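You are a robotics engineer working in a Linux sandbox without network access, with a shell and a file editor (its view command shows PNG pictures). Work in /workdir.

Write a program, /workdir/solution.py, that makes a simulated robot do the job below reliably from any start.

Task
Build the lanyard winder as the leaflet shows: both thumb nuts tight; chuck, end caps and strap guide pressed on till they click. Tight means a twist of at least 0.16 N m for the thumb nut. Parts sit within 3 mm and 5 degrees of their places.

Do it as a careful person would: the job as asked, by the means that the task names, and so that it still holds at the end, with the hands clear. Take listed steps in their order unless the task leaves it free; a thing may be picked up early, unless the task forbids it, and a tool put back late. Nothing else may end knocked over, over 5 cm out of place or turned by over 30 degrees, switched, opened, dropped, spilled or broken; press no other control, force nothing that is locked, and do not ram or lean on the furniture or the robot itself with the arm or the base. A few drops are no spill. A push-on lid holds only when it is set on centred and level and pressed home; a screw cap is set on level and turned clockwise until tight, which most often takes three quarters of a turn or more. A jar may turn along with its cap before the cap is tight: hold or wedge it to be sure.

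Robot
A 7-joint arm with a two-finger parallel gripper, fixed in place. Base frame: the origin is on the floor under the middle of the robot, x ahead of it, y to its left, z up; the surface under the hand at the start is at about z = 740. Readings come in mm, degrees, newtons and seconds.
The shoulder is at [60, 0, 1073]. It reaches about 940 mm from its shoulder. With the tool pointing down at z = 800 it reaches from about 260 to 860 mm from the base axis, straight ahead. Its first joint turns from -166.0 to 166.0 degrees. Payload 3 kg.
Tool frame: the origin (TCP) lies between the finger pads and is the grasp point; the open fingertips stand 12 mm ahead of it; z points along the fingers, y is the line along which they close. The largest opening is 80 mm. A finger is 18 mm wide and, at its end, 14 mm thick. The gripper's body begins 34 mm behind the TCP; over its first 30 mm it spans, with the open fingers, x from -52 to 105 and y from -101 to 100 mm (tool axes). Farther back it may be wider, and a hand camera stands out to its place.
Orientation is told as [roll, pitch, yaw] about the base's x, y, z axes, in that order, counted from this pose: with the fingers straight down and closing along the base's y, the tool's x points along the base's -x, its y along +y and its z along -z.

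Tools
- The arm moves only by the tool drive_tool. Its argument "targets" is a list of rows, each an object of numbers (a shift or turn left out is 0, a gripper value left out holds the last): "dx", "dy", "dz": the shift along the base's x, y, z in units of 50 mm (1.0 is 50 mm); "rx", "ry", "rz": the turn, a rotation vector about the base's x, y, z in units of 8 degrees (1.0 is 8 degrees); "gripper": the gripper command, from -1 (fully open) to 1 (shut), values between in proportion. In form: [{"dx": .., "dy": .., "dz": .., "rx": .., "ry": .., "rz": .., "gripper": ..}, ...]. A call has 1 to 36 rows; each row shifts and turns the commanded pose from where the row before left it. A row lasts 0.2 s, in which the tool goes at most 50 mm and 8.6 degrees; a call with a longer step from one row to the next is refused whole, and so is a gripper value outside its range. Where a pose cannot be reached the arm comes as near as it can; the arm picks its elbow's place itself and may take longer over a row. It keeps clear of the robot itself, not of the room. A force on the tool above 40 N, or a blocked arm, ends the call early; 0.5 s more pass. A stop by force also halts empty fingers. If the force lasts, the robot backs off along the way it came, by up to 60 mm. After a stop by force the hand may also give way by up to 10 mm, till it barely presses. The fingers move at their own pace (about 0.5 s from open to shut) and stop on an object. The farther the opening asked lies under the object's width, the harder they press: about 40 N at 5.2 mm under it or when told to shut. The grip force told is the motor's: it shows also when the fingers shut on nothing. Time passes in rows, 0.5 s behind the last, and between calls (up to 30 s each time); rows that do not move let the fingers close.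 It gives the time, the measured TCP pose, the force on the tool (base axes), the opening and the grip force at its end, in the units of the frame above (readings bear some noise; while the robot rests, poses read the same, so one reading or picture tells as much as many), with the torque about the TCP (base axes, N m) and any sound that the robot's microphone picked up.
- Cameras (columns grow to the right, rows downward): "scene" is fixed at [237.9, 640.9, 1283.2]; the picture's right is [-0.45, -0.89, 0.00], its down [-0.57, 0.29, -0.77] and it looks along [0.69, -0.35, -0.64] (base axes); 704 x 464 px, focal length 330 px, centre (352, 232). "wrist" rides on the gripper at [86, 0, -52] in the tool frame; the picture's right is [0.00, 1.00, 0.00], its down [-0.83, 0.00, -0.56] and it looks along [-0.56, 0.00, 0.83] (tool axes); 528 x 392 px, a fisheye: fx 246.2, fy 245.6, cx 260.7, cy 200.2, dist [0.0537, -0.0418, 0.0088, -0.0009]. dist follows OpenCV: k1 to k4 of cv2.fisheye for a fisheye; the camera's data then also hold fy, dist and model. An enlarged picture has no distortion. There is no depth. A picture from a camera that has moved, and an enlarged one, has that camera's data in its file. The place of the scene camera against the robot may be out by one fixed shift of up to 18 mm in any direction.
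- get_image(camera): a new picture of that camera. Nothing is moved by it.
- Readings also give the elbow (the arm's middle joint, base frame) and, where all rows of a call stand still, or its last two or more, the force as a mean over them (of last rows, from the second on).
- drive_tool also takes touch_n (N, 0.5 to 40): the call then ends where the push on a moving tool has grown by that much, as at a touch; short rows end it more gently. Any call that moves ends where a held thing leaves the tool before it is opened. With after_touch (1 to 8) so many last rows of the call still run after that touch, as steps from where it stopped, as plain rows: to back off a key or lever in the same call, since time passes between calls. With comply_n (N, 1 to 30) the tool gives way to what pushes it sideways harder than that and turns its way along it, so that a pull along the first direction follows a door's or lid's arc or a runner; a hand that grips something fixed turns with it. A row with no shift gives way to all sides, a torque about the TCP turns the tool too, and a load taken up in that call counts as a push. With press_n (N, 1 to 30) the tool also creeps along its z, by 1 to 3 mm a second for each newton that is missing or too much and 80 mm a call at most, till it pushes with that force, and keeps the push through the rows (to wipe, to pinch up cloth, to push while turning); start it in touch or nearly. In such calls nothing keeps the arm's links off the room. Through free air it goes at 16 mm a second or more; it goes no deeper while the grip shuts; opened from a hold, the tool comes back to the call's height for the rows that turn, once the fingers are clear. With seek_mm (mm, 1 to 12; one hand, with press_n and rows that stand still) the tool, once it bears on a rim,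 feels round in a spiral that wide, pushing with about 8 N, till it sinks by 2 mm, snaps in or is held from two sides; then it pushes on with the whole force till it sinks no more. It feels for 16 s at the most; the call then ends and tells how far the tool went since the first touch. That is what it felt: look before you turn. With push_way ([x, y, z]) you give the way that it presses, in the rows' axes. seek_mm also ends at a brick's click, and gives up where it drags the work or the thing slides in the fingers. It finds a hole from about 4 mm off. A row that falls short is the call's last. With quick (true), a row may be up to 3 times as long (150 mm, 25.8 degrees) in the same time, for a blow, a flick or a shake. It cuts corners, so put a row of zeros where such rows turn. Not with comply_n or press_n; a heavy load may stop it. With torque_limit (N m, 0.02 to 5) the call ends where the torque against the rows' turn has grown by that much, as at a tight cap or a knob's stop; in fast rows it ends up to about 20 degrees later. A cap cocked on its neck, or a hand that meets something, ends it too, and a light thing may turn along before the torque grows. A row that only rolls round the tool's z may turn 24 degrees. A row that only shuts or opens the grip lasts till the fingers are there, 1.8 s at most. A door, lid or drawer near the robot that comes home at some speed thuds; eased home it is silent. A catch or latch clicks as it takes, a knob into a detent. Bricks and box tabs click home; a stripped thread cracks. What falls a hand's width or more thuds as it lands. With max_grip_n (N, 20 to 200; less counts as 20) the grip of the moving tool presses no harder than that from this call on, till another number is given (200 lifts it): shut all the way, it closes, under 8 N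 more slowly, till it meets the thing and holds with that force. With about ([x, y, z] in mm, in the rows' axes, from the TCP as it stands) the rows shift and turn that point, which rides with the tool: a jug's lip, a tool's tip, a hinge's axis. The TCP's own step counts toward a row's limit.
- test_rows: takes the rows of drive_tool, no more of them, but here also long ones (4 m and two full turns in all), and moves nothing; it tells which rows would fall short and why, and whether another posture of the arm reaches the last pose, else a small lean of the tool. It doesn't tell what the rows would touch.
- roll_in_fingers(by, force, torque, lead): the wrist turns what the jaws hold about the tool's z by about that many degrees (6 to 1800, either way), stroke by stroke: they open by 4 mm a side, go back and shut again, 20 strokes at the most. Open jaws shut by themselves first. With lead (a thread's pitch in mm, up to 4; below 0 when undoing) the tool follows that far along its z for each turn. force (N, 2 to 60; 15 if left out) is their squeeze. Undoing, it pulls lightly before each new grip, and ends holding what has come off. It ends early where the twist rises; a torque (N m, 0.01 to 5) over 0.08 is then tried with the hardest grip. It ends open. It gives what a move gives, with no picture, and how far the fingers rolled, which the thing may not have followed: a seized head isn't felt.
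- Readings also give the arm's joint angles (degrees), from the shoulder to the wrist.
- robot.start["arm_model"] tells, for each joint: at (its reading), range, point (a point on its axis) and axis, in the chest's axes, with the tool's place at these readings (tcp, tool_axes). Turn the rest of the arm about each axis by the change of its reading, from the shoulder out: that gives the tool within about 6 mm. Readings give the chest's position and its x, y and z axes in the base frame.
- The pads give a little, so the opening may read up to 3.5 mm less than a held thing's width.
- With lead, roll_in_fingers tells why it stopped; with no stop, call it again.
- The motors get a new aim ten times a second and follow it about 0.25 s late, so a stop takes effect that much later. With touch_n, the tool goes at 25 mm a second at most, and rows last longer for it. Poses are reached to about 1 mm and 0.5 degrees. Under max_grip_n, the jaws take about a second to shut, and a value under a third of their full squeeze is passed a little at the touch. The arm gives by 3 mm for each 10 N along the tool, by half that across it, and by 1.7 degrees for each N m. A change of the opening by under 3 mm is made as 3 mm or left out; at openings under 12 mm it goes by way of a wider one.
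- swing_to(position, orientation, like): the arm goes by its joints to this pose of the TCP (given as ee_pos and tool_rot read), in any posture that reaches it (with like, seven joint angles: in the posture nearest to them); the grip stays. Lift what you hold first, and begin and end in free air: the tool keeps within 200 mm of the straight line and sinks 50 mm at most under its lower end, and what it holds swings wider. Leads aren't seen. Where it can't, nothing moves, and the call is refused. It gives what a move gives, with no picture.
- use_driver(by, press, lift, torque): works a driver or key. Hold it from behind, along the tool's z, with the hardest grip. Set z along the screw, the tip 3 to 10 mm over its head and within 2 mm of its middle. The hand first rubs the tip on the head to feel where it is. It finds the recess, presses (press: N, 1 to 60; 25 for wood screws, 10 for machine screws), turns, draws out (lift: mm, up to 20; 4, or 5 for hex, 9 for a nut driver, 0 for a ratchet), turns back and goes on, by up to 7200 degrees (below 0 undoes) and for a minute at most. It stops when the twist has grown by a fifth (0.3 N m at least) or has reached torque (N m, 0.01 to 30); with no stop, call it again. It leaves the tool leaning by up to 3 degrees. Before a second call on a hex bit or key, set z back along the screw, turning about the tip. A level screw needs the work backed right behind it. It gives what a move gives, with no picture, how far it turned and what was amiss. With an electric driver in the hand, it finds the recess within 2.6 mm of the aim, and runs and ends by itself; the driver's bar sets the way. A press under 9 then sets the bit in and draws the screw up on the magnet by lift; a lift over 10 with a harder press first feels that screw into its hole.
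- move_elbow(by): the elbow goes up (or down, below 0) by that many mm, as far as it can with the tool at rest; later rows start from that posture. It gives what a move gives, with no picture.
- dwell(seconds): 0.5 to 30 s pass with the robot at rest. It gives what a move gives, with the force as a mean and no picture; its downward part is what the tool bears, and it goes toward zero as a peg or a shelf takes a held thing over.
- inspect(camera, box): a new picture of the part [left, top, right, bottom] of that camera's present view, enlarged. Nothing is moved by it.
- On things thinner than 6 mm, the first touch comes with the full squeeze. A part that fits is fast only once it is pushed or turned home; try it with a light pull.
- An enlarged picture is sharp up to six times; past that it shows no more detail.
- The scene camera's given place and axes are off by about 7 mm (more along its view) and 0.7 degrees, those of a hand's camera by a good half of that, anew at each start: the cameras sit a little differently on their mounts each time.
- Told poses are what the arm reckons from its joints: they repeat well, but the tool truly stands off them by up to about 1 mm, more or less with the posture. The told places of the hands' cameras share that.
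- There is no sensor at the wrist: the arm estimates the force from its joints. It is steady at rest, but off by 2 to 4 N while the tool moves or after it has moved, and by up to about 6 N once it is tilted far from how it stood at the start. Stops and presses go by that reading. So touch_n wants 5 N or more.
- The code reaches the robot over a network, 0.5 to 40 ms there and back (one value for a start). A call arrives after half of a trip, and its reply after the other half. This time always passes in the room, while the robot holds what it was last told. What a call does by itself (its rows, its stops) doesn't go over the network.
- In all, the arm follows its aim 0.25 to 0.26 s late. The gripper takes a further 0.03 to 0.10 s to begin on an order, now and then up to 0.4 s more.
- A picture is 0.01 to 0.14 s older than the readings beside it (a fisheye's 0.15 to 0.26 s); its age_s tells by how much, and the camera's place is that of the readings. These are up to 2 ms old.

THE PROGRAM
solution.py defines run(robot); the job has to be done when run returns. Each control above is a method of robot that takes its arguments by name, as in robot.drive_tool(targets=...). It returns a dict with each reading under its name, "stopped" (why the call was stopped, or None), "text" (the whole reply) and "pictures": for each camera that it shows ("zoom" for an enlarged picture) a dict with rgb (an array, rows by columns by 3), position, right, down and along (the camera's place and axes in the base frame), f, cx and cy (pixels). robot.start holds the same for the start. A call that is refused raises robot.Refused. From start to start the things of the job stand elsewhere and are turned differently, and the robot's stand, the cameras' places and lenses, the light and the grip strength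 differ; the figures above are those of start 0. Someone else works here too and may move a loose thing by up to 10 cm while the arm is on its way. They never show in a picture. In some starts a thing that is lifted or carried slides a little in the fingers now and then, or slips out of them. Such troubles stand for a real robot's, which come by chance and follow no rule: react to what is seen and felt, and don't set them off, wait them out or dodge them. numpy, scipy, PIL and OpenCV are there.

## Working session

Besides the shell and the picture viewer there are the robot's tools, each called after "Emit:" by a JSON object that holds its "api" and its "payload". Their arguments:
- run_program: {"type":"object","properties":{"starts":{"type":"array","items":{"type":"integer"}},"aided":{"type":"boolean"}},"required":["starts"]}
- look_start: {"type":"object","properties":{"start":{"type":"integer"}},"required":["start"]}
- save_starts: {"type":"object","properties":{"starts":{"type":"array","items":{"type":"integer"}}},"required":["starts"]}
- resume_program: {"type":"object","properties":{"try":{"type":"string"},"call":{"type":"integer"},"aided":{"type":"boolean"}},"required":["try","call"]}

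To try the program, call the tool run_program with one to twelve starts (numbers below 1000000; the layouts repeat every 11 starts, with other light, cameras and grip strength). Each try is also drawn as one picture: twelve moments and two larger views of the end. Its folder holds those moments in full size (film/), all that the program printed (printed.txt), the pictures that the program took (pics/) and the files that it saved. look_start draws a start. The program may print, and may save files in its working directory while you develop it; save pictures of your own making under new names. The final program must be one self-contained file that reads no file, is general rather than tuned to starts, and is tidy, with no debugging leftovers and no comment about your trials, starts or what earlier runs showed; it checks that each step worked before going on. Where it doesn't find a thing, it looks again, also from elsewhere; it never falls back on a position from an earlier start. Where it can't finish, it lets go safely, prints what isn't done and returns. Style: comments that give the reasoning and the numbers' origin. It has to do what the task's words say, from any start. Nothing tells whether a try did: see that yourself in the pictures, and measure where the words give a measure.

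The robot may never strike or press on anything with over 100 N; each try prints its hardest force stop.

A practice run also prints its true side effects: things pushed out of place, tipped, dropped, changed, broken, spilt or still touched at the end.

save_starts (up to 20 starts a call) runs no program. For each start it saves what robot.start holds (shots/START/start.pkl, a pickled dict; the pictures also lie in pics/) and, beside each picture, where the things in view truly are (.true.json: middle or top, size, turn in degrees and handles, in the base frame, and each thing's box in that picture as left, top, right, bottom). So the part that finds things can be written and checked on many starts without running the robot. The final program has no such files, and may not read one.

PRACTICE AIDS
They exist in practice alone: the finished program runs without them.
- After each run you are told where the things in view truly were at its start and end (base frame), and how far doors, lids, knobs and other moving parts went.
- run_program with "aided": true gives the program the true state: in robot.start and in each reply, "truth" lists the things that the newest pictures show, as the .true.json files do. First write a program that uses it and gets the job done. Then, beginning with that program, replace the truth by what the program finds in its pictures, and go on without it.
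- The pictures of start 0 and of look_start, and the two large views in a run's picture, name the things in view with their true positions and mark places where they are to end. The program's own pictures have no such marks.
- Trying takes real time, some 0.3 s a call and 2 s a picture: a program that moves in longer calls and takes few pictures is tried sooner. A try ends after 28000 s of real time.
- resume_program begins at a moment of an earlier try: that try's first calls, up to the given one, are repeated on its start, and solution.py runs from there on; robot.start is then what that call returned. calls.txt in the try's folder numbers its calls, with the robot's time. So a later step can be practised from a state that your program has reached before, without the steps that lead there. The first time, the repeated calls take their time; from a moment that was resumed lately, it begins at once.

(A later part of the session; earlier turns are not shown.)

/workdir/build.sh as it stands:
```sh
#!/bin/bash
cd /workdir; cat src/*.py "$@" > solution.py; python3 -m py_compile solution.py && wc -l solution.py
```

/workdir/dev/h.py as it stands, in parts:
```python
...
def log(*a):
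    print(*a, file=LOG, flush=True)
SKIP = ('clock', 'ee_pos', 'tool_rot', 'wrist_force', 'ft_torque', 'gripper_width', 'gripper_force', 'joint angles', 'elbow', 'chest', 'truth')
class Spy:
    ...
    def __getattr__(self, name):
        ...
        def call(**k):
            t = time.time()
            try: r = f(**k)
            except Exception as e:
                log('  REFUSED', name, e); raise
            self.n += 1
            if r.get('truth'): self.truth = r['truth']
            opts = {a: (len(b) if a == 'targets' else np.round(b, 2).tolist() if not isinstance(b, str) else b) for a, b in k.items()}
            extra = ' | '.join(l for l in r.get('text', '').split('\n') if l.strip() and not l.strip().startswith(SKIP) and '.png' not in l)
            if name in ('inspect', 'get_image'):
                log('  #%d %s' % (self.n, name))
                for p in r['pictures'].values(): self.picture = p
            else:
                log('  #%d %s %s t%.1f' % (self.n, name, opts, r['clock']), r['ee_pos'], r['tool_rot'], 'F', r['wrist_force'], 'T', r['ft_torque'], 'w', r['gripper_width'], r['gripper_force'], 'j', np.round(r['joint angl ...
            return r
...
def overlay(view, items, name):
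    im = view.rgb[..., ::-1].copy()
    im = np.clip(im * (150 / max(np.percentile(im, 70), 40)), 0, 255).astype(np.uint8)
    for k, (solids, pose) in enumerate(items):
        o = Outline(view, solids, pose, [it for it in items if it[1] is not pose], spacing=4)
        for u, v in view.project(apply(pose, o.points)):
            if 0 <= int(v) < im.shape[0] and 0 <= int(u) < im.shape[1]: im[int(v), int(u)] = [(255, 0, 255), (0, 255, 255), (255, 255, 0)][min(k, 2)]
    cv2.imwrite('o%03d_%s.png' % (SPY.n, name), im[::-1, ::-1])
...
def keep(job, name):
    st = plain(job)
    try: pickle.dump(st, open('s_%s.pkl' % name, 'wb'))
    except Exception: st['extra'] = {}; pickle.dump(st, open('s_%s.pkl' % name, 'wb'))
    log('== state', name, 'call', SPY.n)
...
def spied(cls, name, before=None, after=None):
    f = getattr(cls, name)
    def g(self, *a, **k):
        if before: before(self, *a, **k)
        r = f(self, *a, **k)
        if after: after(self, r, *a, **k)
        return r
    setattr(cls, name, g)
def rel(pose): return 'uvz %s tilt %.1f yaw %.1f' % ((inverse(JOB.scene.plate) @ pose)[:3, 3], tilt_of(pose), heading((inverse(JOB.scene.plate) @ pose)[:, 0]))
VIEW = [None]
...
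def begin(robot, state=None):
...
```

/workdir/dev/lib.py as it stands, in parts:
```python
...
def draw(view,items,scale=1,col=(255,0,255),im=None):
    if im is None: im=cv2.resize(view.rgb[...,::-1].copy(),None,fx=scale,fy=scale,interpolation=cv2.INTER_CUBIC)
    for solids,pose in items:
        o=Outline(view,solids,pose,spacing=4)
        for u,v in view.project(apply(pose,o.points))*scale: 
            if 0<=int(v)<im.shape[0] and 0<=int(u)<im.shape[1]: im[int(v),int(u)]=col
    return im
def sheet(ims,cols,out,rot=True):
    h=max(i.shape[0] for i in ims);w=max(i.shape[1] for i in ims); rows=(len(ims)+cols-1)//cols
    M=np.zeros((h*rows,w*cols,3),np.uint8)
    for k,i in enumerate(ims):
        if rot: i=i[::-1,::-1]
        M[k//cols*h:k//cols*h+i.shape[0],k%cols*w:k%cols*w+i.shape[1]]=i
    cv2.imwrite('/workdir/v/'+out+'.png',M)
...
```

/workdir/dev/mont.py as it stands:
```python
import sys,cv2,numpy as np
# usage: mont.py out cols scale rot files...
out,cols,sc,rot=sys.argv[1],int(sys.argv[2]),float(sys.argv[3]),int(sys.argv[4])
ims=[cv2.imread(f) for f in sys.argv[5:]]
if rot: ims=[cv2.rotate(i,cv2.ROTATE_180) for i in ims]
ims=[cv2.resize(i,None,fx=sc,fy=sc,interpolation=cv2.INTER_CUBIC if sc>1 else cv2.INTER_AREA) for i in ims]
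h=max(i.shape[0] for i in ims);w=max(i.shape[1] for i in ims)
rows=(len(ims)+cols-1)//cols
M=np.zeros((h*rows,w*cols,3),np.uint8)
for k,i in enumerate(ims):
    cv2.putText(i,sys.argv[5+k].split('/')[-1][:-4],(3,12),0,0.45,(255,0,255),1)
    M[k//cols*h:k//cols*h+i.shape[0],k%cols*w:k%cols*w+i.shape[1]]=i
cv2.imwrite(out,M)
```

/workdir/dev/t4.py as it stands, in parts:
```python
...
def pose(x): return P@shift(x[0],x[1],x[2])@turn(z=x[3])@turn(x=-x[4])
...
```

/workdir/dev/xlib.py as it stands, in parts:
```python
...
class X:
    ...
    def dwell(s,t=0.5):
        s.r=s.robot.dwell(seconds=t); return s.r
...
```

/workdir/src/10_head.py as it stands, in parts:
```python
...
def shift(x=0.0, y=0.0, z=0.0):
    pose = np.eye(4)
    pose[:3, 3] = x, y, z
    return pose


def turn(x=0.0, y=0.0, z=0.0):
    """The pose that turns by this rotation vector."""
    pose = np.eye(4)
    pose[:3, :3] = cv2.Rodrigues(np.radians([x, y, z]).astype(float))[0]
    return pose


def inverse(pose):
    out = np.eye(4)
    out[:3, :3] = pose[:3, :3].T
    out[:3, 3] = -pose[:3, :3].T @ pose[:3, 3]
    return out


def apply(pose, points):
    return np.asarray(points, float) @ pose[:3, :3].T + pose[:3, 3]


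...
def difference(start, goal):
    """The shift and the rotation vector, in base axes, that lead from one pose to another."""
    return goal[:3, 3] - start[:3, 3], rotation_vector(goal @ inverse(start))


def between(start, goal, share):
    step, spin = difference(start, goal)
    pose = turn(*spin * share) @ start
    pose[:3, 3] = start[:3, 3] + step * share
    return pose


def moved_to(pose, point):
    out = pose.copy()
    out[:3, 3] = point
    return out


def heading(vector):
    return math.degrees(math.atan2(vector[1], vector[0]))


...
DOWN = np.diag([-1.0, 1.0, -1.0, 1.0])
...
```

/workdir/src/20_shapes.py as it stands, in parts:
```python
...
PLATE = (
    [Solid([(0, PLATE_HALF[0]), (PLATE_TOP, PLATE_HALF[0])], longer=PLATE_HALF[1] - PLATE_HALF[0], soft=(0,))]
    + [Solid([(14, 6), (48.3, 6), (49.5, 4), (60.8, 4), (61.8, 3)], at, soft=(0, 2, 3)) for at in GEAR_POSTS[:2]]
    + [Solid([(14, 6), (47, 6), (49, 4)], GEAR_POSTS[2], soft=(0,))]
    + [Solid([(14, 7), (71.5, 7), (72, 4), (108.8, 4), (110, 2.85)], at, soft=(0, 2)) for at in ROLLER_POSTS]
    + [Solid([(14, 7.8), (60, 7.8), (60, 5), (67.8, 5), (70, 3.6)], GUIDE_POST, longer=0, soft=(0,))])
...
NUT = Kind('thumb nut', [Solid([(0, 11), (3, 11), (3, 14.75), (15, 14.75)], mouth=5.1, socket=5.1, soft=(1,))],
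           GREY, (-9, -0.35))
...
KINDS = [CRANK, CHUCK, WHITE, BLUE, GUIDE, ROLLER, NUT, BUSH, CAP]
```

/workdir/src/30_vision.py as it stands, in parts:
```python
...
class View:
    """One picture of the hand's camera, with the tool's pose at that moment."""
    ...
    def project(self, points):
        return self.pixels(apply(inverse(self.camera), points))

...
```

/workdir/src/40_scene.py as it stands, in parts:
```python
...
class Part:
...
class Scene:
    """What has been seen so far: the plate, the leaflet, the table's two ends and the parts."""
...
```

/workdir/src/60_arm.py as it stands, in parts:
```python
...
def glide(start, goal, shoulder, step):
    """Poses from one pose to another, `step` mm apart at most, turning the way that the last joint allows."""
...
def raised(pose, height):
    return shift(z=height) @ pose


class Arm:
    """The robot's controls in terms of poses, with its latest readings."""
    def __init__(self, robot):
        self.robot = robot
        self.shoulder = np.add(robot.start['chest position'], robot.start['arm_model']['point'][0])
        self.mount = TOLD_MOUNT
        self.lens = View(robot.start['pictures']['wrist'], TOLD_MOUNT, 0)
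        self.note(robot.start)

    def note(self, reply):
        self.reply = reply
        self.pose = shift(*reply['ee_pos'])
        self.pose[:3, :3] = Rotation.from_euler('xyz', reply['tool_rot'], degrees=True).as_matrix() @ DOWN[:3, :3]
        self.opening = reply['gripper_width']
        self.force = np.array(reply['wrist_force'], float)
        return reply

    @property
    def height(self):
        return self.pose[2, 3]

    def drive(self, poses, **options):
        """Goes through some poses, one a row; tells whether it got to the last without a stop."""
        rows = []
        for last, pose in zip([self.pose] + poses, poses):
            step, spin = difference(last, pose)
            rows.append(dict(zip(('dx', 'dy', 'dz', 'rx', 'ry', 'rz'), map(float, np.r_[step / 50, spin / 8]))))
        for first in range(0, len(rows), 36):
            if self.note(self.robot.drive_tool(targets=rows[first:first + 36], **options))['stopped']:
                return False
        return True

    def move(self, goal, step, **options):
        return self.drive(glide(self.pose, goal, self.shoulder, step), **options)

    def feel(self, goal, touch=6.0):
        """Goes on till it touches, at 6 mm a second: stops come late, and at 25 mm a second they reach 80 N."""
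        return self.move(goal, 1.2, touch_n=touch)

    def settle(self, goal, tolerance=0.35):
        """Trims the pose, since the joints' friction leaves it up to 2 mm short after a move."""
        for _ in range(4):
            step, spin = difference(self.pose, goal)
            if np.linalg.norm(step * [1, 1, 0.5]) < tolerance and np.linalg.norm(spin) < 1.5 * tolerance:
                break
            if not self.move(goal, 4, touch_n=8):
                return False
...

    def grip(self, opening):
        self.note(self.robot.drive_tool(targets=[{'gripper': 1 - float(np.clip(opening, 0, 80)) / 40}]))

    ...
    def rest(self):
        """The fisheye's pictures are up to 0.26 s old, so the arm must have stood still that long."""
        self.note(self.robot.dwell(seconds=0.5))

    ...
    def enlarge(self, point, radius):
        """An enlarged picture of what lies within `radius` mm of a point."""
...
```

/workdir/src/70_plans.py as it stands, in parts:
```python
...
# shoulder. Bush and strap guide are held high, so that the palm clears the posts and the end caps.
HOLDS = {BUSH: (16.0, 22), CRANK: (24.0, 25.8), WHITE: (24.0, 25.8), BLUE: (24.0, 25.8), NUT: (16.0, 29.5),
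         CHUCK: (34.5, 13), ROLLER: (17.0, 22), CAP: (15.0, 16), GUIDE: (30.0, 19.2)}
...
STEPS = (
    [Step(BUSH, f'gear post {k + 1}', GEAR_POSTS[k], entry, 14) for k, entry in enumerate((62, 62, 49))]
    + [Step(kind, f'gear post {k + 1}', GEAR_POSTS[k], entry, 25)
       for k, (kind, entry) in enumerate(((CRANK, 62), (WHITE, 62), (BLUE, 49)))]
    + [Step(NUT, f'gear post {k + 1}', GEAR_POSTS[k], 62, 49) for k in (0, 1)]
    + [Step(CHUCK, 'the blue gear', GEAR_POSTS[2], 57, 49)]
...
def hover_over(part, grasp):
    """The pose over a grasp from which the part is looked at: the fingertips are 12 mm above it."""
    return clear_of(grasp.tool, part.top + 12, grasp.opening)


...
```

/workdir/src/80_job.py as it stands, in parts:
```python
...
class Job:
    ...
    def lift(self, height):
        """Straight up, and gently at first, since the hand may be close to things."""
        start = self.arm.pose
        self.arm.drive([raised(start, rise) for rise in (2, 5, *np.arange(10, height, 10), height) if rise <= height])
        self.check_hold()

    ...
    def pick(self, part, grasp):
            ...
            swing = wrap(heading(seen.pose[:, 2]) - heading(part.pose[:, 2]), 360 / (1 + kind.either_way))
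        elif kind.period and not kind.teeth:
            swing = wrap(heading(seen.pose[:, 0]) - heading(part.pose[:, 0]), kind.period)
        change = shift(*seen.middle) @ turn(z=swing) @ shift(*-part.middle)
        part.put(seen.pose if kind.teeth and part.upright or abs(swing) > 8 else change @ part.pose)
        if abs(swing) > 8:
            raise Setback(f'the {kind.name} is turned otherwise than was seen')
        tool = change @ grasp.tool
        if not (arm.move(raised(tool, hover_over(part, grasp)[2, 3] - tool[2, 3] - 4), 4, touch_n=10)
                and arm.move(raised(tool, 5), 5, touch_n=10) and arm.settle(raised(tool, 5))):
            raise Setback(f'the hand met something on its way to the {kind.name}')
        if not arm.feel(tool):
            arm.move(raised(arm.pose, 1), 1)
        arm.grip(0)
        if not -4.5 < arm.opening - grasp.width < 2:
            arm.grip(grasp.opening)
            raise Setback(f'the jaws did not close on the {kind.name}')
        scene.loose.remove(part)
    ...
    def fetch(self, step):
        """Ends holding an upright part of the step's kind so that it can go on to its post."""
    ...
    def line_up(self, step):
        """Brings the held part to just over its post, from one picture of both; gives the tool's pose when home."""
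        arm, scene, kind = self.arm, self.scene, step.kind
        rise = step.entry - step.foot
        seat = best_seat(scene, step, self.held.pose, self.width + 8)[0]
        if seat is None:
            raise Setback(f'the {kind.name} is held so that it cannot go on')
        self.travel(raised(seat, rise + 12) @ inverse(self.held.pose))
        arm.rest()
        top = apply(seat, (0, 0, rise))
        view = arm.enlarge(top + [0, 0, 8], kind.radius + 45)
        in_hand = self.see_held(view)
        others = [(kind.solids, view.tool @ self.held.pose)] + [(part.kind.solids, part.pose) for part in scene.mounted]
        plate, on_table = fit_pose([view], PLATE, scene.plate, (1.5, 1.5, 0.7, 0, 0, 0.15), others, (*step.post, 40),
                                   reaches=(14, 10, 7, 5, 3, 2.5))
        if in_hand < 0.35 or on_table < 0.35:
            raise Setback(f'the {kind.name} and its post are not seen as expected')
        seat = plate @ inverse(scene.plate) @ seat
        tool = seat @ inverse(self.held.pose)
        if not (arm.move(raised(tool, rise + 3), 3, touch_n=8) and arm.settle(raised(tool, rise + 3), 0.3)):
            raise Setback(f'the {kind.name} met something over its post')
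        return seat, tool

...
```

```bash
cd /workdir && python3 - <<'E'
p='src/60_arm.py'; s=open(p).read()
a=s.index('        self.note(robot.start)'); b=s.index('    def grip(')
s=s[:a]+'''        self.note(robot.start)

    def note(self, reply, aim=None):
        """Takes in the readings. `aim` is the pose that was commanded, unless the call chose its own."""
        self.reply = reply
        self.pose = shift(*reply['ee_pos'])
        self.pose[:3, :3] = Rotation.from_euler('xyz', reply['tool_rot'], degrees=True).as_matrix() @ DOWN[:3, :3]
        self.opening = reply['gripper_width']
        self.force = np.array(reply['wrist_force'], float)
        # Rows count from the commanded pose, which isn't told. The joints stick and slip within 1 mm and half
        # a degree of it, so it is reckoned along and drawn a little toward each reading.
        if aim is None or reply['stopped'] or np.linalg.norm(np.r_[difference(aim, self.pose)] / [2, 2, 2, 1, 1, 1]) > 1.5:
            self.aim = self.pose
        else:
            self.aim = between(aim, self.pose, 0.25)
        return reply

    @property
    def height(self):
        return self.pose[2, 3]

    def drive(self, poses, **options):
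        """Goes through some poses, one a row; tells whether it got to the last without a stop."""
        for first in range(0, len(poses), 36):
            batch = poses[first:first + 36]
            steps = [np.r_[difference(*pair)] / [50, 50, 50, 8, 8, 8] for pair in zip([self.aim] + batch, batch)]
            rows = [dict(zip(('dx', 'dy', 'dz', 'rx', 'ry', 'rz'), map(float, step))) for step in steps]
            if self.note(self.robot.drive_tool(targets=rows, **options), batch[-1])['stopped']:
                return False
        return True

    def move(self, goal, step, **options):
        return self.drive(glide(self.aim, goal, self.shoulder, step), **options)

    def feel(self, goal, touch=6.0):
        """Goes on till it touches, at 6 mm a second: stops come late, and at 25 mm a second they reach 80 N."""
        return self.move(goal, 1.2, touch_n=touch)

'''+s[b:]
s=s.replace("float(np.clip(opening, 0, 80)) / 40}]))","float(np.clip(opening, 0, 80)) / 40}]), self.aim)")
s=s.replace("self.note(self.robot.dwell(seconds=0.5))","self.note(self.robot.dwell(seconds=0.5), self.aim)")
open(p,'w').write(s)
p='src/80_job.py'; s=open(p).read()
s=s.replace("""        if not (arm.move(raised(tool, hover_over(part, grasp)[2, 3] - tool[2, 3] - 4), 4, touch_n=10)
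                and arm.move(raised(tool, 5), 5, touch_n=10) and arm.settle(raised(tool, 5))):""",
"""        if not (arm.move(raised(tool, hover_over(part, grasp)[2, 3] - tool[2, 3] - 4), 4, touch_n=10)
                and arm.move(raised(tool, 5), 4, touch_n=10)):""")
s=s.replace("""        if not (arm.move(raised(tool, rise + 3), 3, touch_n=8) and arm.settle(raised(tool, rise + 3), 0.3)):""",
"""        if not (arm.move(raised(tool, rise + 8), 2, touch_n=8) and arm.move(raised(tool, rise + 3), 2, touch_n=8)):""")
s=s.replace("start = self.arm.pose\n        self.arm.drive([raised(start","start = self.arm.aim\n        self.arm.drive([raised(start")
open(p,'w').write(s)
p='src/70_plans.py'; s=open(p).read()
s=s.replace("NUT: (16.0, 29.5)","NUT: (18.5, 29.5)")
open(p,'w').write(s)
p='dev/h.py'; s=open(p).read()
s=s.replace("""extra = ' | '.join(l for l in r.get('text', '').split('\\n') if l.strip() and not l.strip().startswith(SKIP) and '.png' not in l)""",
"""extra = ' | '.join(l for l in r.get('text', '').split('\\n') if l.strip() and not l.strip().startswith(SKIP + ('joints allow', 'mean force')) and '.png' not in l)""")
s=s.replace("""log('  #%d %s %s t%.1f' % (self.n, name, opts, r['clock']), r['ee_pos'], r['tool_rot'], 'F', r['wrist_force'], 'T', r['ft_torque'], 'w', r['gripper_width'], r['gripper_force'], 'j', np.round(r['joint angles']).astype(int).tolist(), r['stopped'] or '', extra[:400])""",
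"""log(re.sub(r"[,'\\[\\]]|targets: ", '', '  #%d %s %s t%.0f P%s R%s F%s T%s w%s/%.0f' % (self.n, name.replace('drive_tool', 'd'), str(opts).replace("'targets': ", ''), r['clock'], r['ee_pos'], r['tool_rot'], r['wrist_force'], r['ft_torque'], r['gripper_width'], r['gripper_force'])), 'STOP' if r['stopped'] else '', extra[:400], '@j', np.round(r['joint angles']).astype(int).tolist())""")
s+='''
_note = Arm.note
def note(self, reply, aim=None):
    r = _note(self, reply, aim)
    if aim is not None and not reply['stopped']:
        d = np.r_[difference(aim, self.pose)]
        if self.aim is self.pose: log('    aim reset', d)
        RESID.append(d)
    return r
RESID = []
Arm.note = note
def _lu(self, r, step):
    seat, tool = r[:2]
    log('lined up', step.name, rel(seat), 'home z %.1f' % tool[2, 3])
    plate = seat @ inverse(shift(*step.post, step.foot) @ turn(z=heading((inverse(self.scene.plate) @ seat)[:, 0])))
    overlay(VIEW[0], [(step.kind.solids + [step.kind.teeth] * bool(step.kind.teeth), VIEW[0].tool @ self.held.pose), (PLATE, plate)], 'line')
    keep(self, 'lined%d' % STEPS.index(step))
spied(Job, 'line_up', after=_lu)
def snap(name, point=None, radius=60):
    arm = JOB.arm; arm.rest()
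    v = arm.enlarge(arm.pose[:3, 3] if point is None else point, radius)
    overlay(v, [(p.kind.solids, p.pose) for p in JOB.scene.mounted[::-1]], name)
    return v
'''
open(p,'w').write(s)
E
cat > dev/r3.py <<'E'

def run(robot):
    job = begin(robot, '/workdir/runs/009_start11/s_done5.pkl'); arm = job.arm
    for k in (6, 7):
        step = STEPS[k]
        log('=====', step.name)
        job.fetch(step); keep(job, 'held%d' % k)
        seat, tool = job.line_up(step)
        arm.feel(raised(tool, -1.5), 7)
        snap('touch'); keep(job, 'touch%d' % k)
        for n in range(3):
            r = arm.note(SPY.roll_in_fingers(by=720, force=20, torque=0.25, lead=1.25))
            snap('rolled')
            if 'twist' in r['text'] or 'tight' in r['text']: break
        job.held = None; arm.grip(40); job.lift(40); job.scene.mounted.append(Part(NUT, seat)); keep(job, 'done%d' % k)
        snap('after', seat[:3, 3])
    print(np.mean(RESID, 0), np.std(RESID, 0))
E
./build.sh dev/h.py dev/r3.py
cat > lg <<'E'
#!/bin/bash
# lg RUN [from-pattern] : compact log
f=$(ls -d /workdir/runs/$1*|head -1)/log.txt
if [ -n "$2" ]; then sed -n "/$2/,/${3:-ZZZZ}/p" $f; else cat $f; fi | grep -v 'inspect$\|dwell.*0.5\|== state' | sed 's/ @j.*//; s/np.float64//g' | cut -c1-${W:-260}
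E
chmod +x lg
```

```text
1625 solution.py
```

Emit:
{"api": "resume_program", "payload": {"try": "runs/009_start11", "call": 212}}

```text
start 11: the program ran to its end; ended at 683 s after 120 calls; force stops 0; side effects: none; picture: runs/011_start11/film.png
truly, at the start (base frame, mm): brass bush middle [638.0, 246.0, 745.0], turned -23.0 degrees; brass bush middle [513.0, -21.0, 745.0], turned -148.0 degrees; brass bush middle [752.0, 237.0, 745.0], turned 12.0 degrees; crank wheel middle [520.0, 312.0, 765.0], turned -171.0 degrees; white gear middle [660.0, 355.0, 752.0], turned 151.0 degrees; blue gear middle [629.0, 488.0, 756.0], turned 36.0 degrees; guide roller middle [503.0, -458.0, 754.0], turned -123.0 degrees; guide roller middle [624.0, -283.0, 754.0], turned 19.0 degrees; guide roller middle [502.0, -270.0, 754.0], turned 95.0 degrees; thumb nut middle [386.0, -165.0, 747.0], turned -88.0 degrees; thumb nut middle [452.0, -63.0, 747.0], turned 31.0 degrees; card chuck middle [711.0, -530.0, 752.0], turned -66.0 degrees; end cap middle [435.0, 70.0, 747.0], turned 94.0 degrees; end cap middle [513.0, -127.0, 747.0], turned -100.0 degrees; end cap middle [460.0, -393.0, 747.0], turned -166.0 degrees; strap guide middle [720.0, -437.0, 750.0], turned 114.0 degrees
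truly, at the end (base frame, mm): brass bush middle [620.0, -4.0, 759.0], turned -66.0 degrees; crank wheel middle [620.0, 120.0, 790.0], turned 16.0 degrees; white gear middle [620.0, 41.0, 777.0], turned 136.0 degrees; blue gear middle [620.0, -4.0, 781.0], turned -160.0 degrees; guide roller middle [503.0, -458.0, 754.0], turned -123.0 degrees; guide roller middle [624.0, -283.0, 754.0], turned 19.0 degrees; guide roller middle [502.0, -270.0, 754.0], turned 95.0 degrees; thumb nut middle [620.0, 41.0, 798.0], turned -26.0 degrees; thumb nut middle [620.0, 120.0, 798.0], turned 94.0 degrees; card chuck middle [711.0, -530.0, 752.0], turned -66.0 degrees; end cap middle [435.0, 70.0, 747.0], turned 94.0 degrees; end cap middle [513.0, -127.0, 747.0], turned -100.0 degrees; end cap middle [460.0, -393.0, 747.0], turned -166.0 degrees; strap guide middle [720.0, -437.0, 750.0], turned 114.0 degrees; winder base middle [620.0, 10.0, 795.0], turned -90.0 degrees; winder leaflet middle [882.0, 6.0, 873.0], turned -89.0 degrees
[ 0.   -0.03 -0.03 -0.01 -0.01  0.02] [0.31 0.29 0.38 0.14 0.13 0.13]
```

```bash
cd /workdir; W=520 ./lg 011 'lined up thumb nut on gear post 1' | grep -v '^  #[0-9]* d {[0-9]*} ' | head -50; ls runs/011_start11/*.png
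```

```text
lined up thumb nut on gear post 1 uvz [-110.01   -0.44   48.97] tilt 0.0 yaw 80.0 home z 808.3
  #257 d {15 touch_n: 7} t322 P617.7 118.2 819.3 R0.0 0.8 50.0 F0.7 0.6 0.4 T-0.05 0.22 0.14 w28.8/33 STOP stopped in row 8: the force on the tool changed by as much as was asked; the commanded pose now lies on the row's line, as far along as the tool got
  #260 roll_in_fingers {by: 720 force: 20 torque: 0.25 lead: 1.25} t373 P619.9 119.8 817.8 R0.0 1.1 49.3 F-0.8 0.8 0.0 T-0.06 0.07 0.0 w45.3/0  fingers rolled: 720.0 | strokes: 6
  #263 roll_in_fingers {by: 720 force: 20 torque: 0.25 lead: 1.25} t424 P619.9 120.2 815.8 R-0.9 0.8 48.6 F0.5 0.6 -0.4 T-0.03 0.23 0.04 w44.3/0  fingers rolled: 720.0 | strokes: 6
  #266 roll_in_fingers {by: 720 force: 20 torque: 0.25 lead: 1.25} t476 P619.6 120.0 813.9 R-0.9 1.0 48.2 F-0.3 1.4 -0.9 T-0.14 0.09 0.02 w44.3/0  fingers rolled: 720.0 | strokes: 6
===== thumb nut on gear post 2
take_in [('thumb nut', [386.0, -164.0, 747.0], 0, (1.28)), ('end cap', [460.0, -393.0, 746.0], 0, (1.32))]
pick thumb nut [ 386.11 -163.99  746.76] lean 10 cost 9 drop
  #281 d {2 touch_n: 10} t491 P386.4 -164.8 776.5 R0.2 9.8 -19.9 F0.2 0.8 0.1 T-0.18 0.14 0.16 w43.4/0  
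  #282 d {4 touch_n: 10} t492 P386.3 -165.1 762.2 R0.2 9.8 -19.9 F-0.3 1.3 0.0 T-0.21 0.03 -0.03 w43.4/0  
  #283 d {5 touch_n: 6.0} t494 P386.2 -164.9 756.8 R0.2 9.8 -19.9 F-0.7 1.1 -0.6 T-0.15 -0.02 0.06 w43.4/0  
picked [ 386.12 -164.7   746.46]
see_held 0.7506643308072005 shift [-0.1   0.34 -0.11] turn [-0.12 -0.07 -0.02]
  #291 d {5 touch_n: 10} t504 P480.7 369.8 763.4 R-0.3 9.8 54.9 F-0.7 1.0 -1.7 T-0.16 0.08 0.13 w28.8/34  
  #292 d {7 touch_n: 5} t506 P480.8 369.7 757.0 R-0.3 9.8 54.9 F-0.2 0.3 1.0 T-0.04 0.1 0.21 w28.8/34  
take_in [('thumb nut', [480.0, 370.0, 747.0], 0, (1.26))]
pick thumb nut [480.38 369.53 746.75] lean 0 cost 9 
  #301 move_elbow {by: 200} t516 P480.4 369.4 834.0 R0.2 -0.1 59.9 F-0.1 0.2 -1.0 T0.08 0.03 0.06 w43.7/0  out of reach, approached as far as the arm can: row 1
  #305 d {2 touch_n: 10} t519 P480.4 369.7 775.5 R-0.3 0.2 59.9 F1.0 0.5 -2.0 T-0.04 0.24 0.1 w43.7/0  
  #306 d {4 touch_n: 10} t521 P480.5 370.1 761.9 R0.1 0.1 60.3 F-0.1 0.8 -1.0 T-0.15 0.1 0.05 w43.7/0  
  #307 d {5 touch_n: 6.0} t522 P480.4 370.2 756.8 R0.1 0.1 60.3 F-0.4 0.5 0.0 T-0.02 0.02 0.09 w43.7/0  
picked [480.59 369.99 746.38]
see_held 0.8626749568132881 shift [-2.16  0.2   1.15] turn [-0.03 -1.09 -0.  ]
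  #315 d {2 touch_n: 8} t532 P619.3 40.0 828.9 R-0.1 0.5 50.3 F-0.5 0.0 -0.7 T-0.02 0.14 0.17 w28.5/34  
  #316 d {3 touch_n: 8} t533 P618.4 40.2 823.5 R-0.2 1.0 50.3 F-0.1 0.2 -0.8 T-0.05 0.11 0.17 w28.5/34  
lined up thumb nut on gear post 2 uvz [-31.38  -0.51  48.99] tilt 0.0 yaw 80.0 home z 807.4
  #317 d {15 touch_n: 7} t535 P618.3 40.2 818.7 R-0.1 1.0 50.3 F-0.5 1.0 -0.5 T-0.04 0.07 0.18 w28.5/34 STOP stopped in row 8: the force on the tool changed by as much as was asked; the commanded pose now lies on the row's line, as far along as the tool got
  #320 roll_in_fingers {by: 720 force: 20 torque: 0.25 lead: 1.25} t577 P620.2 41.6 817.1 R-1.1 -0.4 -130.4 F0.0 0.4 -0.8 T0.03 0.17 0.04 w44.3/0  fingers rolled: 720.0 | strokes: 5
  #323 roll_in_fingers {by: 720 force: 20 torque: 0.25 lead: 1.25} t627 P619.8 41.0 815.8 R-0.9 -0.6 -130.8 F0.8 0.7 -1.8 T0.02 0.2 -0.02 w44.3/0  fingers rolled: 720.0 | strokes: 5
  #326 roll_in_fingers {by: 720 force: 20 torque: 0.25 lead: 1.25} t678 P620.2 41.4 814.5 R-1.3 -0.6 -131.6 F-1.7 0.2 -0.9 T-0.09 0.02 -0.03 w44.3/0  fingers rolled: 720.0 | strokes: 5
runs/011_start11/film.png
runs/011_start11/o226_pick.png
runs/011_start11/o249_pick.png
runs/011_start11/o256_line.png
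runs/011_start11/o259_touch.png
runs/011_start11/o262_rolled.png
runs/011_start11/o265_rolled.png
runs/011_start11/o268_rolled.png
runs/011_start11/o272_after.png
runs/011_start11/o285_pick.png
runs/011_start11/o309_pick.png
runs/011_start11/o316_line.png
runs/011_start11/o319_touch.png
runs/011_start11/o322_rolled.png
runs/011_start11/o325_rolled.png
runs/011_start11/o328_rolled.png
runs/011_start11/o332_after.png
```

```bash
cd /workdir && R=runs/011_start11; python3 dev/mont.py v/m.png 4 0.68 0 $R/o256_line.png $R/o259_touch.png $R/o262_rolled.png $R/o268_rolled.png $R/o272_after.png $R/o319_touch.png $R/o328_rolled.png $R/o332_after.png; grep -n "see_held\|picked\|lined" $R/log.txt
```

```text
18:picked [452.09 -63.09 746.6 ]
24:see_held 0.7699201804533723 shift [-0.11  0.21  0.01] turn [0.17 0.01 0.03]
45:picked [510.08 340.16 746.81]
52:see_held 0.8667453105173958 shift [-2.7   0.1   2.03] turn [-0.01 -1.27 -0.  ]
55:lined up thumb nut on gear post 1 uvz [-110.01   -0.44   48.97] tilt 0.0 yaw 80.0 home z 808.3
56:== state lined6 call 256
91:picked [ 386.12 -164.7   746.46]
97:see_held 0.7506643308072005 shift [-0.1   0.34 -0.11] turn [-0.12 -0.07 -0.02]
119:picked [480.59 369.99 746.38]
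126:see_held 0.8626749568132881 shift [-2.16  0.2   1.15] turn [-0.03 -1.09 -0.  ]
129:lined up thumb nut on gear post 2 uvz [-31.38  -0.51  48.99] tilt 0.0 yaw 80.0 home z 807.4
130:== state lined7 call 316
```

View /workdir/v/m.png

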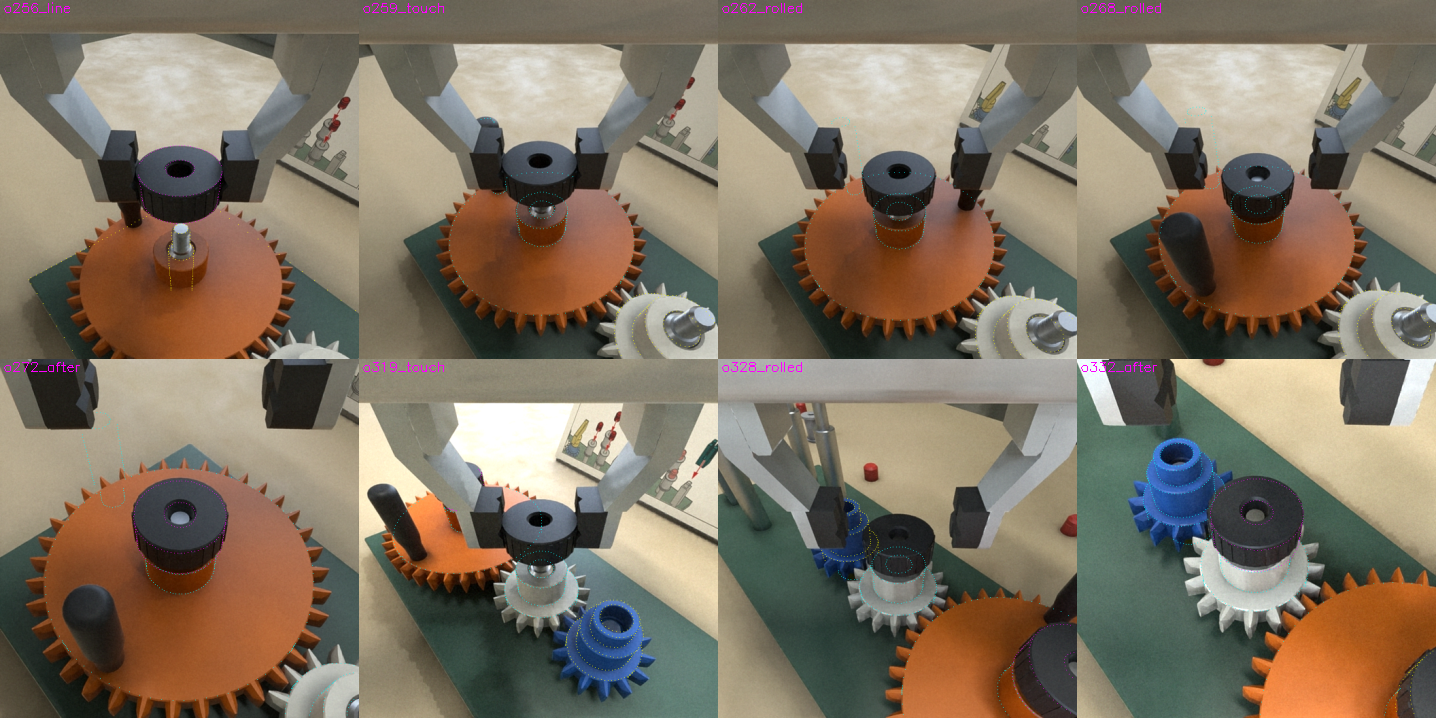

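```bash
cd /workdir
cat > dev/r4.py <<'E'

def run(robot):
    job = begin(robot, '/workdir/runs/011_start11/s_lined6.pkl'); arm = job.arm; scene = job.scene
    step = STEPS[6]
    seat = scene.plate @ shift(-110.0, -0.4, 49) @ turn(z=240)
    tool = seat @ DOWN @ shift(z=-17.5)
    arm.move(raised(tool, 22), 20)
    arm.move(raised(tool, 15), 2)
    arm.feel(tool, 7)
    snap('touch')
    for n in range(30):
        r = arm.note(SPY.roll_in_fingers(by=120, force=20, torque=0.25, lead=1.5))
        if n == 0: print(r['text'], r.keys())
        if n % 6 == 0: snap('rolled')
        if r['fingers rolled'] < 110 if 'fingers rolled' in r else False:
            print(r['text']); keep(job, 'tight'); break
        keep(job, 'stroke%d' % n)
        arm.move(moved_to(tool, arm.pose[:3, 3]), 40)
    snap('tight')
    job.held = None; job.lift(40); job.scene.mounted.append(Part(NUT, seat)); keep(job, 'done6')
    snap('after', seat[:3, 3])
E
./build.sh dev/h.py dev/r4.py
```

```text
1629 solution.py
```

Emit:
{"api": "resume_program", "payload": {"try": "runs/011_start11", "call": 256}}

```text
start 11: the program ran to its end; ended at 554 s after 55 calls; force stops 0; side effects: none; picture: runs/012_start11/film.png
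truly, at the start (base frame, mm): brass bush middle [638.0, 246.0, 745.0], turned -23.0 degrees; brass bush middle [513.0, -21.0, 745.0], turned -148.0 degrees; brass bush middle [752.0, 237.0, 745.0], turned 12.0 degrees; crank wheel middle [520.0, 312.0, 765.0], turned -171.0 degrees; white gear middle [660.0, 355.0, 752.0], turned 151.0 degrees; blue gear middle [629.0, 488.0, 756.0], turned 36.0 degrees; guide roller middle [503.0, -458.0, 754.0], turned -123.0 degrees; guide roller middle [624.0, -283.0, 754.0], turned 19.0 degrees; guide roller middle [502.0, -270.0, 754.0], turned 95.0 degrees; thumb nut middle [386.0, -165.0, 747.0], turned -88.0 degrees; thumb nut middle [452.0, -63.0, 747.0], turned 31.0 degrees; card chuck middle [711.0, -530.0, 752.0], turned -66.0 degrees; end cap middle [435.0, 70.0, 747.0], turned 94.0 degrees; end cap middle [513.0, -127.0, 747.0], turned -100.0 degrees; end cap middle [460.0, -393.0, 747.0], turned -166.0 degrees; strap guide middle [720.0, -437.0, 750.0], turned 114.0 degrees
truly, at the end (base frame, mm): crank wheel middle [620.0, 120.0, 790.0], turned -90.0 degrees; white gear middle [620.0, 41.0, 777.0], turned -167.0 degrees; blue gear middle [620.0, -4.0, 781.0], turned -115.0 degrees; guide roller middle [503.0, -458.0, 754.0], turned -123.0 degrees; guide roller middle [624.0, -283.0, 754.0], turned 19.0 degrees; guide roller middle [502.0, -270.0, 754.0], turned 95.0 degrees; thumb nut middle [386.0, -165.0, 747.0], turned -88.0 degrees; thumb nut middle [620.0, 120.0, 797.0], turned -173.0 degrees; card chuck middle [711.0, -530.0, 752.0], turned -66.0 degrees; end cap middle [435.0, 70.0, 747.0], turned 94.0 degrees; end cap middle [513.0, -127.0, 747.0], turned -100.0 degrees; strap guide middle [720.0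, -437.0, 750.0], turned 114.0 degrees; winder base middle [620.0, 10.0, 795.0], turned -90.0 degrees; winder leaflet middle [882.0, 6.0, 873.0], turned -89.0 degrees
clock: 334.1
ee_pos: [620.0, 119.6, 814.6]
tool_rot: [0.1, 0.0, 30.2]
wrist_force: [-0.4, 0.6, -0.4]
mean force: [-0.17, 0.66, 0.06]
ft_torque: [-0.07, 0.15, -0.11]
gripper_width: 45.3
gripper_force: 0.1
joint angles: [14.0, 28.1, -1.9, 122.0, 2.0, 30.0, -19.6]
elbow: [275.0, 51.2, 1313.0]
chest position: [0.2, -0.1, 1073.0]
chest axes: [[1.0, 0.0, 0.0], [0.0, 1.0, 0.0], [0.0, 0.0, 1.0]]
fingers rolled: 120.0
strokes: 2 dict_keys(['stopped', 'text', 'clock', 'ee_pos', 'tool_rot', 'wrist_force', 'mean force', 'ft_torque', 'gripper_width', 'gripper_force', 'joint angles', 'elbow', 'chest position', 'chest axes', 'fingers rolled', 'strokes', 'pictures'])
clock: 549.3
ee_pos: [619.6, 119.6, 807.2]
tool_rot: [-0.1, -0.2, 143.6]
wrist_force: [-0.4, 0.2, -1.1]
mean force: [-0.36, 0.18, -1.09]
ft_torque: [0.07, 0.11, 0.07]
gripper_width: 44.6
gripper_force: 0.1
joint angles: [-18.1, 33.4, 28.9, 120.6, -28.9, 32.9, -112.0]
elbow: [295.0, -35.0, 1297.1]
chest position: [0.2, -0.1, 1073.0]
chest axes: [[1.0, 0.0, 0.0], [0.0, 1.0, 0.0], [0.0, 0.0, 1.0]]
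fingers rolled: 1.0
strokes: 2
stopped: the twist at the wrist rose to the torque asked for
```

```bash
cd /workdir; W=330 ./lg 012 | grep -v '^  #[0-9]* d {[0-9]*} '
```

```text
  #259 d {13 touch_n: 7} t326 P619.2 119.9 814.9 R0.1 0.0 150.0 F0.8 0.0 0.0 T0.12 0.28 0.04 w29.1/34 STOP stopped in row 7: the force on the tool changed by as much as was asked; the commanded pose now lies on the row's line, as far along as the tool got
  #262 roll_in_fingers {by: 120 force: 20 torque: 0.25 lead: 1.5} t334 P620.0 119.6 814.6 R0.1 0.0 30.2 F-0.4 0.6 -0.4 T-0.07 0.15 -0.11 w45.3/0  fingers rolled: 120.0 | strokes: 2
  #266 roll_in_fingers {by: 120 force: 20 torque: 0.25 lead: 1.5} t346 P619.2 119.4 813.9 R0.0 -0.1 30.1 F0.1 0.1 -1.2 T0.0 0.16 -0.04 w45.3/0  fingers rolled: 120.0 | strokes: 2
  #268 roll_in_fingers {by: 120 force: 20 torque: 0.25 lead: 1.5} t358 P620.0 119.9 813.1 R0.1 0.1 29.8 F0.1 -0.5 -0.4 T-0.01 0.06 0.0 w45.3/0  fingers rolled: 120.0 | strokes: 2
  #270 roll_in_fingers {by: 120 force: 20 torque: 0.25 lead: 1.5} t369 P619.9 120.3 813.3 R-0.1 0.0 29.9 F-0.9 0.8 -1.2 T-0.02 -0.05 0.14 w45.3/0  fingers rolled: 120.0 | strokes: 2
  #272 roll_in_fingers {by: 120 force: 20 torque: 0.25 lead: 1.5} t381 P619.3 119.8 812.7 R0.2 0.0 29.9 F-0.6 -0.6 -0.4 T0.0 0.11 -0.09 w45.3/0  fingers rolled: 120.0 | strokes: 2
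  #274 roll_in_fingers {by: 120 force: 20 torque: 0.25 lead: 1.5} t392 P619.3 119.4 812.3 R-0.1 0.0 29.8 F0.5 1.2 0.3 T0.05 0.08 0.15 w45.3/0  fingers rolled: 120.0 | strokes: 2
  #276 roll_in_fingers {by: 120 force: 20 torque: 0.25 lead: 1.5} t404 P620.0 120.0 811.6 R0.1 0.1 29.9 F-0.5 0.2 0.5 T-0.1 0.05 0.0 w45.3/0  fingers rolled: 120.0 | strokes: 2
  #280 roll_in_fingers {by: 120 force: 20 torque: 0.25 lead: 1.5} t417 P619.3 119.6 811.5 R0.1 0.2 30.0 F1.0 0.3 -1.1 T-0.1 0.3 0.09 w45.3/0  fingers rolled: 120.0 | strokes: 2
  #282 roll_in_fingers {by: 120 force: 20 torque: 0.25 lead: 1.5} t428 P619.2 119.5 811.2 R0.4 -0.1 30.1 F-1.6 -0.6 0.2 T0.07 0.15 -0.06 w45.3/0  fingers rolled: 120.0 | strokes: 2
  #284 roll_in_fingers {by: 120 force: 20 torque: 0.25 lead: 1.5} t440 P619.5 119.8 810.2 R-0.1 -0.5 29.9 F0.4 0.5 -0.9 T0.03 0.22 0.06 w45.3/0  fingers rolled: 120.0 | strokes: 2
  #286 roll_in_fingers {by: 120 force: 20 torque: 0.25 lead: 1.5} t452 P619.5 119.9 809.8 R-0.2 0.3 29.9 F0.0 1.0 -0.8 T-0.14 0.22 0.13 w45.3/0  fingers rolled: 120.0 | strokes: 2
  #288 roll_in_fingers {by: 120 force: 20 torque: 0.25 lead: 1.5} t464 P619.4 119.7 809.7 R0.3 0.1 29.9 F-1.1 0.1 -1.1 T0.07 0.17 -0.08 w45.3/0  fingers rolled: 120.0 | strokes: 2
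  #290 roll_in_fingers {by: 120 force: 20 torque: 0.25 lead: 1.5} t475 P619.3 119.7 809.3 R0.4 0.0 29.9 F0.6 0.3 -1.2 T0.08 0.28 0.21 w45.3/0  fingers rolled: 120.0 | strokes: 2
  #294 roll_in_fingers {by: 120 force: 20 torque: 0.25 lead: 1.5} t488 P619.5 119.8 809.1 R0.0 -0.2 29.9 F-0.1 -0.2 -0.6 T0.12 0.04 0.01 w45.3/0  fingers rolled: 120.0 | strokes: 2
  #296 roll_in_fingers {by: 120 force: 20 torque: 0.25 lead: 1.5} t499 P619.8 119.8 808.5 R0.0 0.0 29.9 F0.4 1.4 -1.0 T-0.1 0.18 -0.08 w45.3/0  fingers rolled: 120.0 | strokes: 2
  #298 roll_in_fingers {by: 120 force: 20 torque: 0.25 lead: 1.5} t511 P619.2 119.3 807.9 R0.2 0.0 30.0 F0.5 0.6 -1.5 T0.08 0.21 -0.04 w45.3/0  fingers rolled: 120.0 | strokes: 2
  #300 roll_in_fingers {by: 120 force: 20 torque: 0.25 lead: 1.5} t522 P619.9 119.6 807.4 R-0.1 -0.3 29.9 F-1.6 0.5 -0.8 T-0.05 -0.14 0.02 w45.3/0  fingers rolled: 120.0 | strokes: 2
  #302 roll_in_fingers {by: 120 force: 20 torque: 0.25 lead: 1.5} t534 P619.2 119.5 806.9 R0.0 0.1 29.9 F0.1 0.5 -1.2 T-0.06 0.23 0.1 w45.6/0  fingers rolled: 120.0 | strokes: 2
  #304 roll_in_fingers {by: 120 force: 20 torque: 0.25 lead: 1.5} t549 P619.6 119.6 807.2 R-0.1 -0.2 143.6 F-0.4 0.2 -1.1 T0.07 0.11 0.07 w44.6/0 STOP fingers rolled: 1.0 | strokes: 2 | stopped: the twist at the wrist rose to the torque asked for
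```

```bash
cd /workdir && cat > dev/r5.py <<'E'

def run(robot):
    job = begin(robot, '/workdir/runs/012_start11/s_tight.pkl'); arm = job.arm; scene = job.scene
    job.held = None
    def curve(sign, n, step=1.0):
        arm.grip(0); out = []
        for k in range(n):
            r = arm.note(SPY.drive_tool(targets=[{'rz': sign * step / 8}, {}, {}]))
            out.append('%.1f:%.2f' % (r['tool_rot'][2], r['ft_torque'][2]))
            if 'crack' in r['text'] or 'sound' in r['text']: out.append(r['text'][-80:])
        print(sign, ' '.join(out)); arm.grip(40)
    curve(1, 14)
    for t in (0.25, 0.35, 0.5, 0.7, 1.0, 1.5):
        r = arm.note(SPY.roll_in_fingers(by=60, force=20, torque=t, lead=1.5))
        print(t, r['tool_rot'], r['text'][r['text'].index('fingers rolled'):].replace('\n', '; '))
        if t == 0.35: curve(1, 14); arm.note(SPY.roll_in_fingers(by=60, force=20, torque=t, lead=1.5)); curve(-1, 8)
E
./build.sh dev/h.py dev/r5.py
```

```text
1624 solution.py
```

Emit:
{"api": "resume_program", "payload": {"try": "runs/012_start11", "call": 304}}

```text
start 11: the program ran to its end; ended at 659 s after 49 calls; force stops 0; side effects: none; picture: runs/013_start11/film.png
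truly, at the start (base frame, mm): brass bush middle [638.0, 246.0, 745.0], turned -23.0 degrees; brass bush middle [513.0, -21.0, 745.0], turned -148.0 degrees; brass bush middle [752.0, 237.0, 745.0], turned 12.0 degrees; crank wheel middle [520.0, 312.0, 765.0], turned -171.0 degrees; white gear middle [660.0, 355.0, 752.0], turned 151.0 degrees; blue gear middle [629.0, 488.0, 756.0], turned 36.0 degrees; guide roller middle [503.0, -458.0, 754.0], turned -123.0 degrees; guide roller middle [624.0, -283.0, 754.0], turned 19.0 degrees; guide roller middle [502.0, -270.0, 754.0], turned 95.0 degrees; thumb nut middle [386.0, -165.0, 747.0], turned -88.0 degrees; thumb nut middle [452.0, -63.0, 747.0], turned 31.0 degrees; card chuck middle [711.0, -530.0, 752.0], turned -66.0 degrees; end cap middle [435.0, 70.0, 747.0], turned 94.0 degrees; end cap middle [513.0, -127.0, 747.0], turned -100.0 degrees; end cap middle [460.0, -393.0, 747.0], turned -166.0 degrees; strap guide middle [720.0, -437.0, 750.0], turned 114.0 degrees
truly, at the end (base frame, mm): crank wheel middle [620.0, 120.0, 790.0], turned -90.0 degrees; white gear middle [620.0, 41.0, 777.0], turned -167.0 degrees; blue gear middle [620.0, -4.0, 781.0], turned -115.0 degrees; guide roller middle [503.0, -458.0, 754.0], turned -123.0 degrees; guide roller middle [624.0, -283.0, 754.0], turned 19.0 degrees; guide roller middle [502.0, -270.0, 754.0], turned 95.0 degrees; thumb nut middle [386.0, -165.0, 747.0], turned -88.0 degrees; thumb nut middle [620.0, 120.0, 797.0], turned -178.0 degrees; card chuck middle [711.0, -530.0, 752.0], turned -66.0 degrees; end cap middle [435.0, 70.0, 747.0], turned 94.0 degrees; end cap middle [513.0, -127.0, 747.0], turned -100.0 degrees; strap guide middle [720.0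, -437.0, 750.0], turned 114.0 degrees; winder base middle [620.0, 10.0, 795.0], turned -90.0 degrees; winder leaflet middle [882.0, 6.0, 873.0], turned -89.0 degrees
1 144.1:-0.23 145.1:-0.23 146.0:-0.19 147.1:-0.22 148.2:-0.17 149.2:-0.13 150.3:-0.15 151.5:-0.14 152.3:-0.14 153.5:-0.11 154.2:-0.08 155.4:-0.07 156.4:-0.05 157.4:0.00
0.25 [0.0, -0.1, 145.2] fingers rolled: 2.0; strokes: 2; stopped: the twist at the wrist rose to the torque asked for
0.35 [0.0, -0.1, 136.1] fingers rolled: 2.0; strokes: 2; stopped: the twist at the wrist rose to the torque asked for
1 136.3:-0.09 137.4:-0.10 138.5:-0.13 139.5:-0.15 140.6:-0.20 141.6:-0.18 142.6:-0.26 143.6:-0.23 144.4:-0.19 145.4:-0.19 146.5:-0.23 147.6:-0.24 148.6:-0.26 149.9:-0.20
-1 135.7:0.40 135.1:0.45 134.1:0.52 133.2:0.54 132.1:0.51 131.0:0.45 129.8:0.40 128.6:0.32
0.5 [0.1, -0.2, 68.1] fingers rolled: 60.0; strokes: 1
0.7 [0.3, 0.2, 7.8] fingers rolled: 60.0; strokes: 1
1.0 [0.0, 0.3, -51.9] fingers rolled: 60.0; strokes: 1
1.5 [0.0, 0.2, -111.9] fingers rolled: 60.0; strokes: 1
```

```bash
cd /workdir
cat >> dev/lib.py <<'E'
def load(f):
    st=pickle.load(open(f,'rb')); sc=Scene(st['shoulder']); P=lambda p: Part(KINDS[p[0]],p[1],p[2])
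    sc.plate,sc.leaflet,sc.tint,sc.ends=st['plate'],st['leaflet'],st['tint'],st['ends']
    sc.mounted,sc.loose=[P(p) for p in st['mounted']],[P(p) for p in st['loose']]
    v=View(st['picture'],st['mount'],st['opening']) if 'picture' in st else None
    return sc,v,st['held'] and P(st['held']),st
def bright(im): return np.clip(im*(170/max(np.percentile(im,70),40)),0,255).astype(np.uint8)
E
ls runs/011_start11/v*; cat > dev/c1.py <<'E'
exec(open('dev/lib.py').read())
ims=[]
for n in (219,231,242,253,313):
  for f in glob.glob('runs/011_start11/v%03d*'%n):
    sc,v,held,st=load(f)
    if held: pose=v.tool@held.pose
    else: pose=min((p for p in sc.loose if p.kind is NUT),key=lambda p:np.linalg.norm(p.middle-v.tool[:3,3])).pose
    c=v.project(apply(pose,NUT.middle)).astype(int); v2=v; im=(255*(v.rgb[...,::-1]/255.)**0.55).astype(np.uint8)
    im=cv2.resize(im,None,fx=3,fy=3,interpolation=cv2.INTER_CUBIC); im=draw(v,[(NUT.solids,pose)],3,im=im)
    h=330; ims.append(im[max(c[1]*3-h,0):c[1]*3+h,max(c[0]*3-h,0):c[0]*3+h]); print(f,bool(held))
sheet(ims,3,'m')
E
python3 dev/c1.py
```

```text
runs/011_start11/v216_z.pkl
runs/011_start11/v221_z.pkl
runs/011_start11/v231_z.pkl
runs/011_start11/v239_z.pkl
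runs/011_start11/v244_z.pkl
runs/011_start11/v254_z.pkl
runs/011_start11/v259_z.pkl
runs/011_start11/v262_z.pkl
runs/011_start11/v265_z.pkl
runs/011_start11/v268_z.pkl
runs/011_start11/v272_z.pkl
runs/011_start11/v275_z.pkl
runs/011_start11/v280_z.pkl
runs/011_start11/v290_z.pkl
runs/011_start11/v298_z.pkl
runs/011_start11/v304_z.pkl
runs/011_start11/v314_z.pkl
runs/011_start11/v319_z.pkl
runs/011_start11/v322_z.pkl
runs/011_start11/v325_z.pkl
runs/011_start11/v328_z.pkl
runs/011_start11/v332_z.pkl
runs/011_start11/v231_z.pkl True
```

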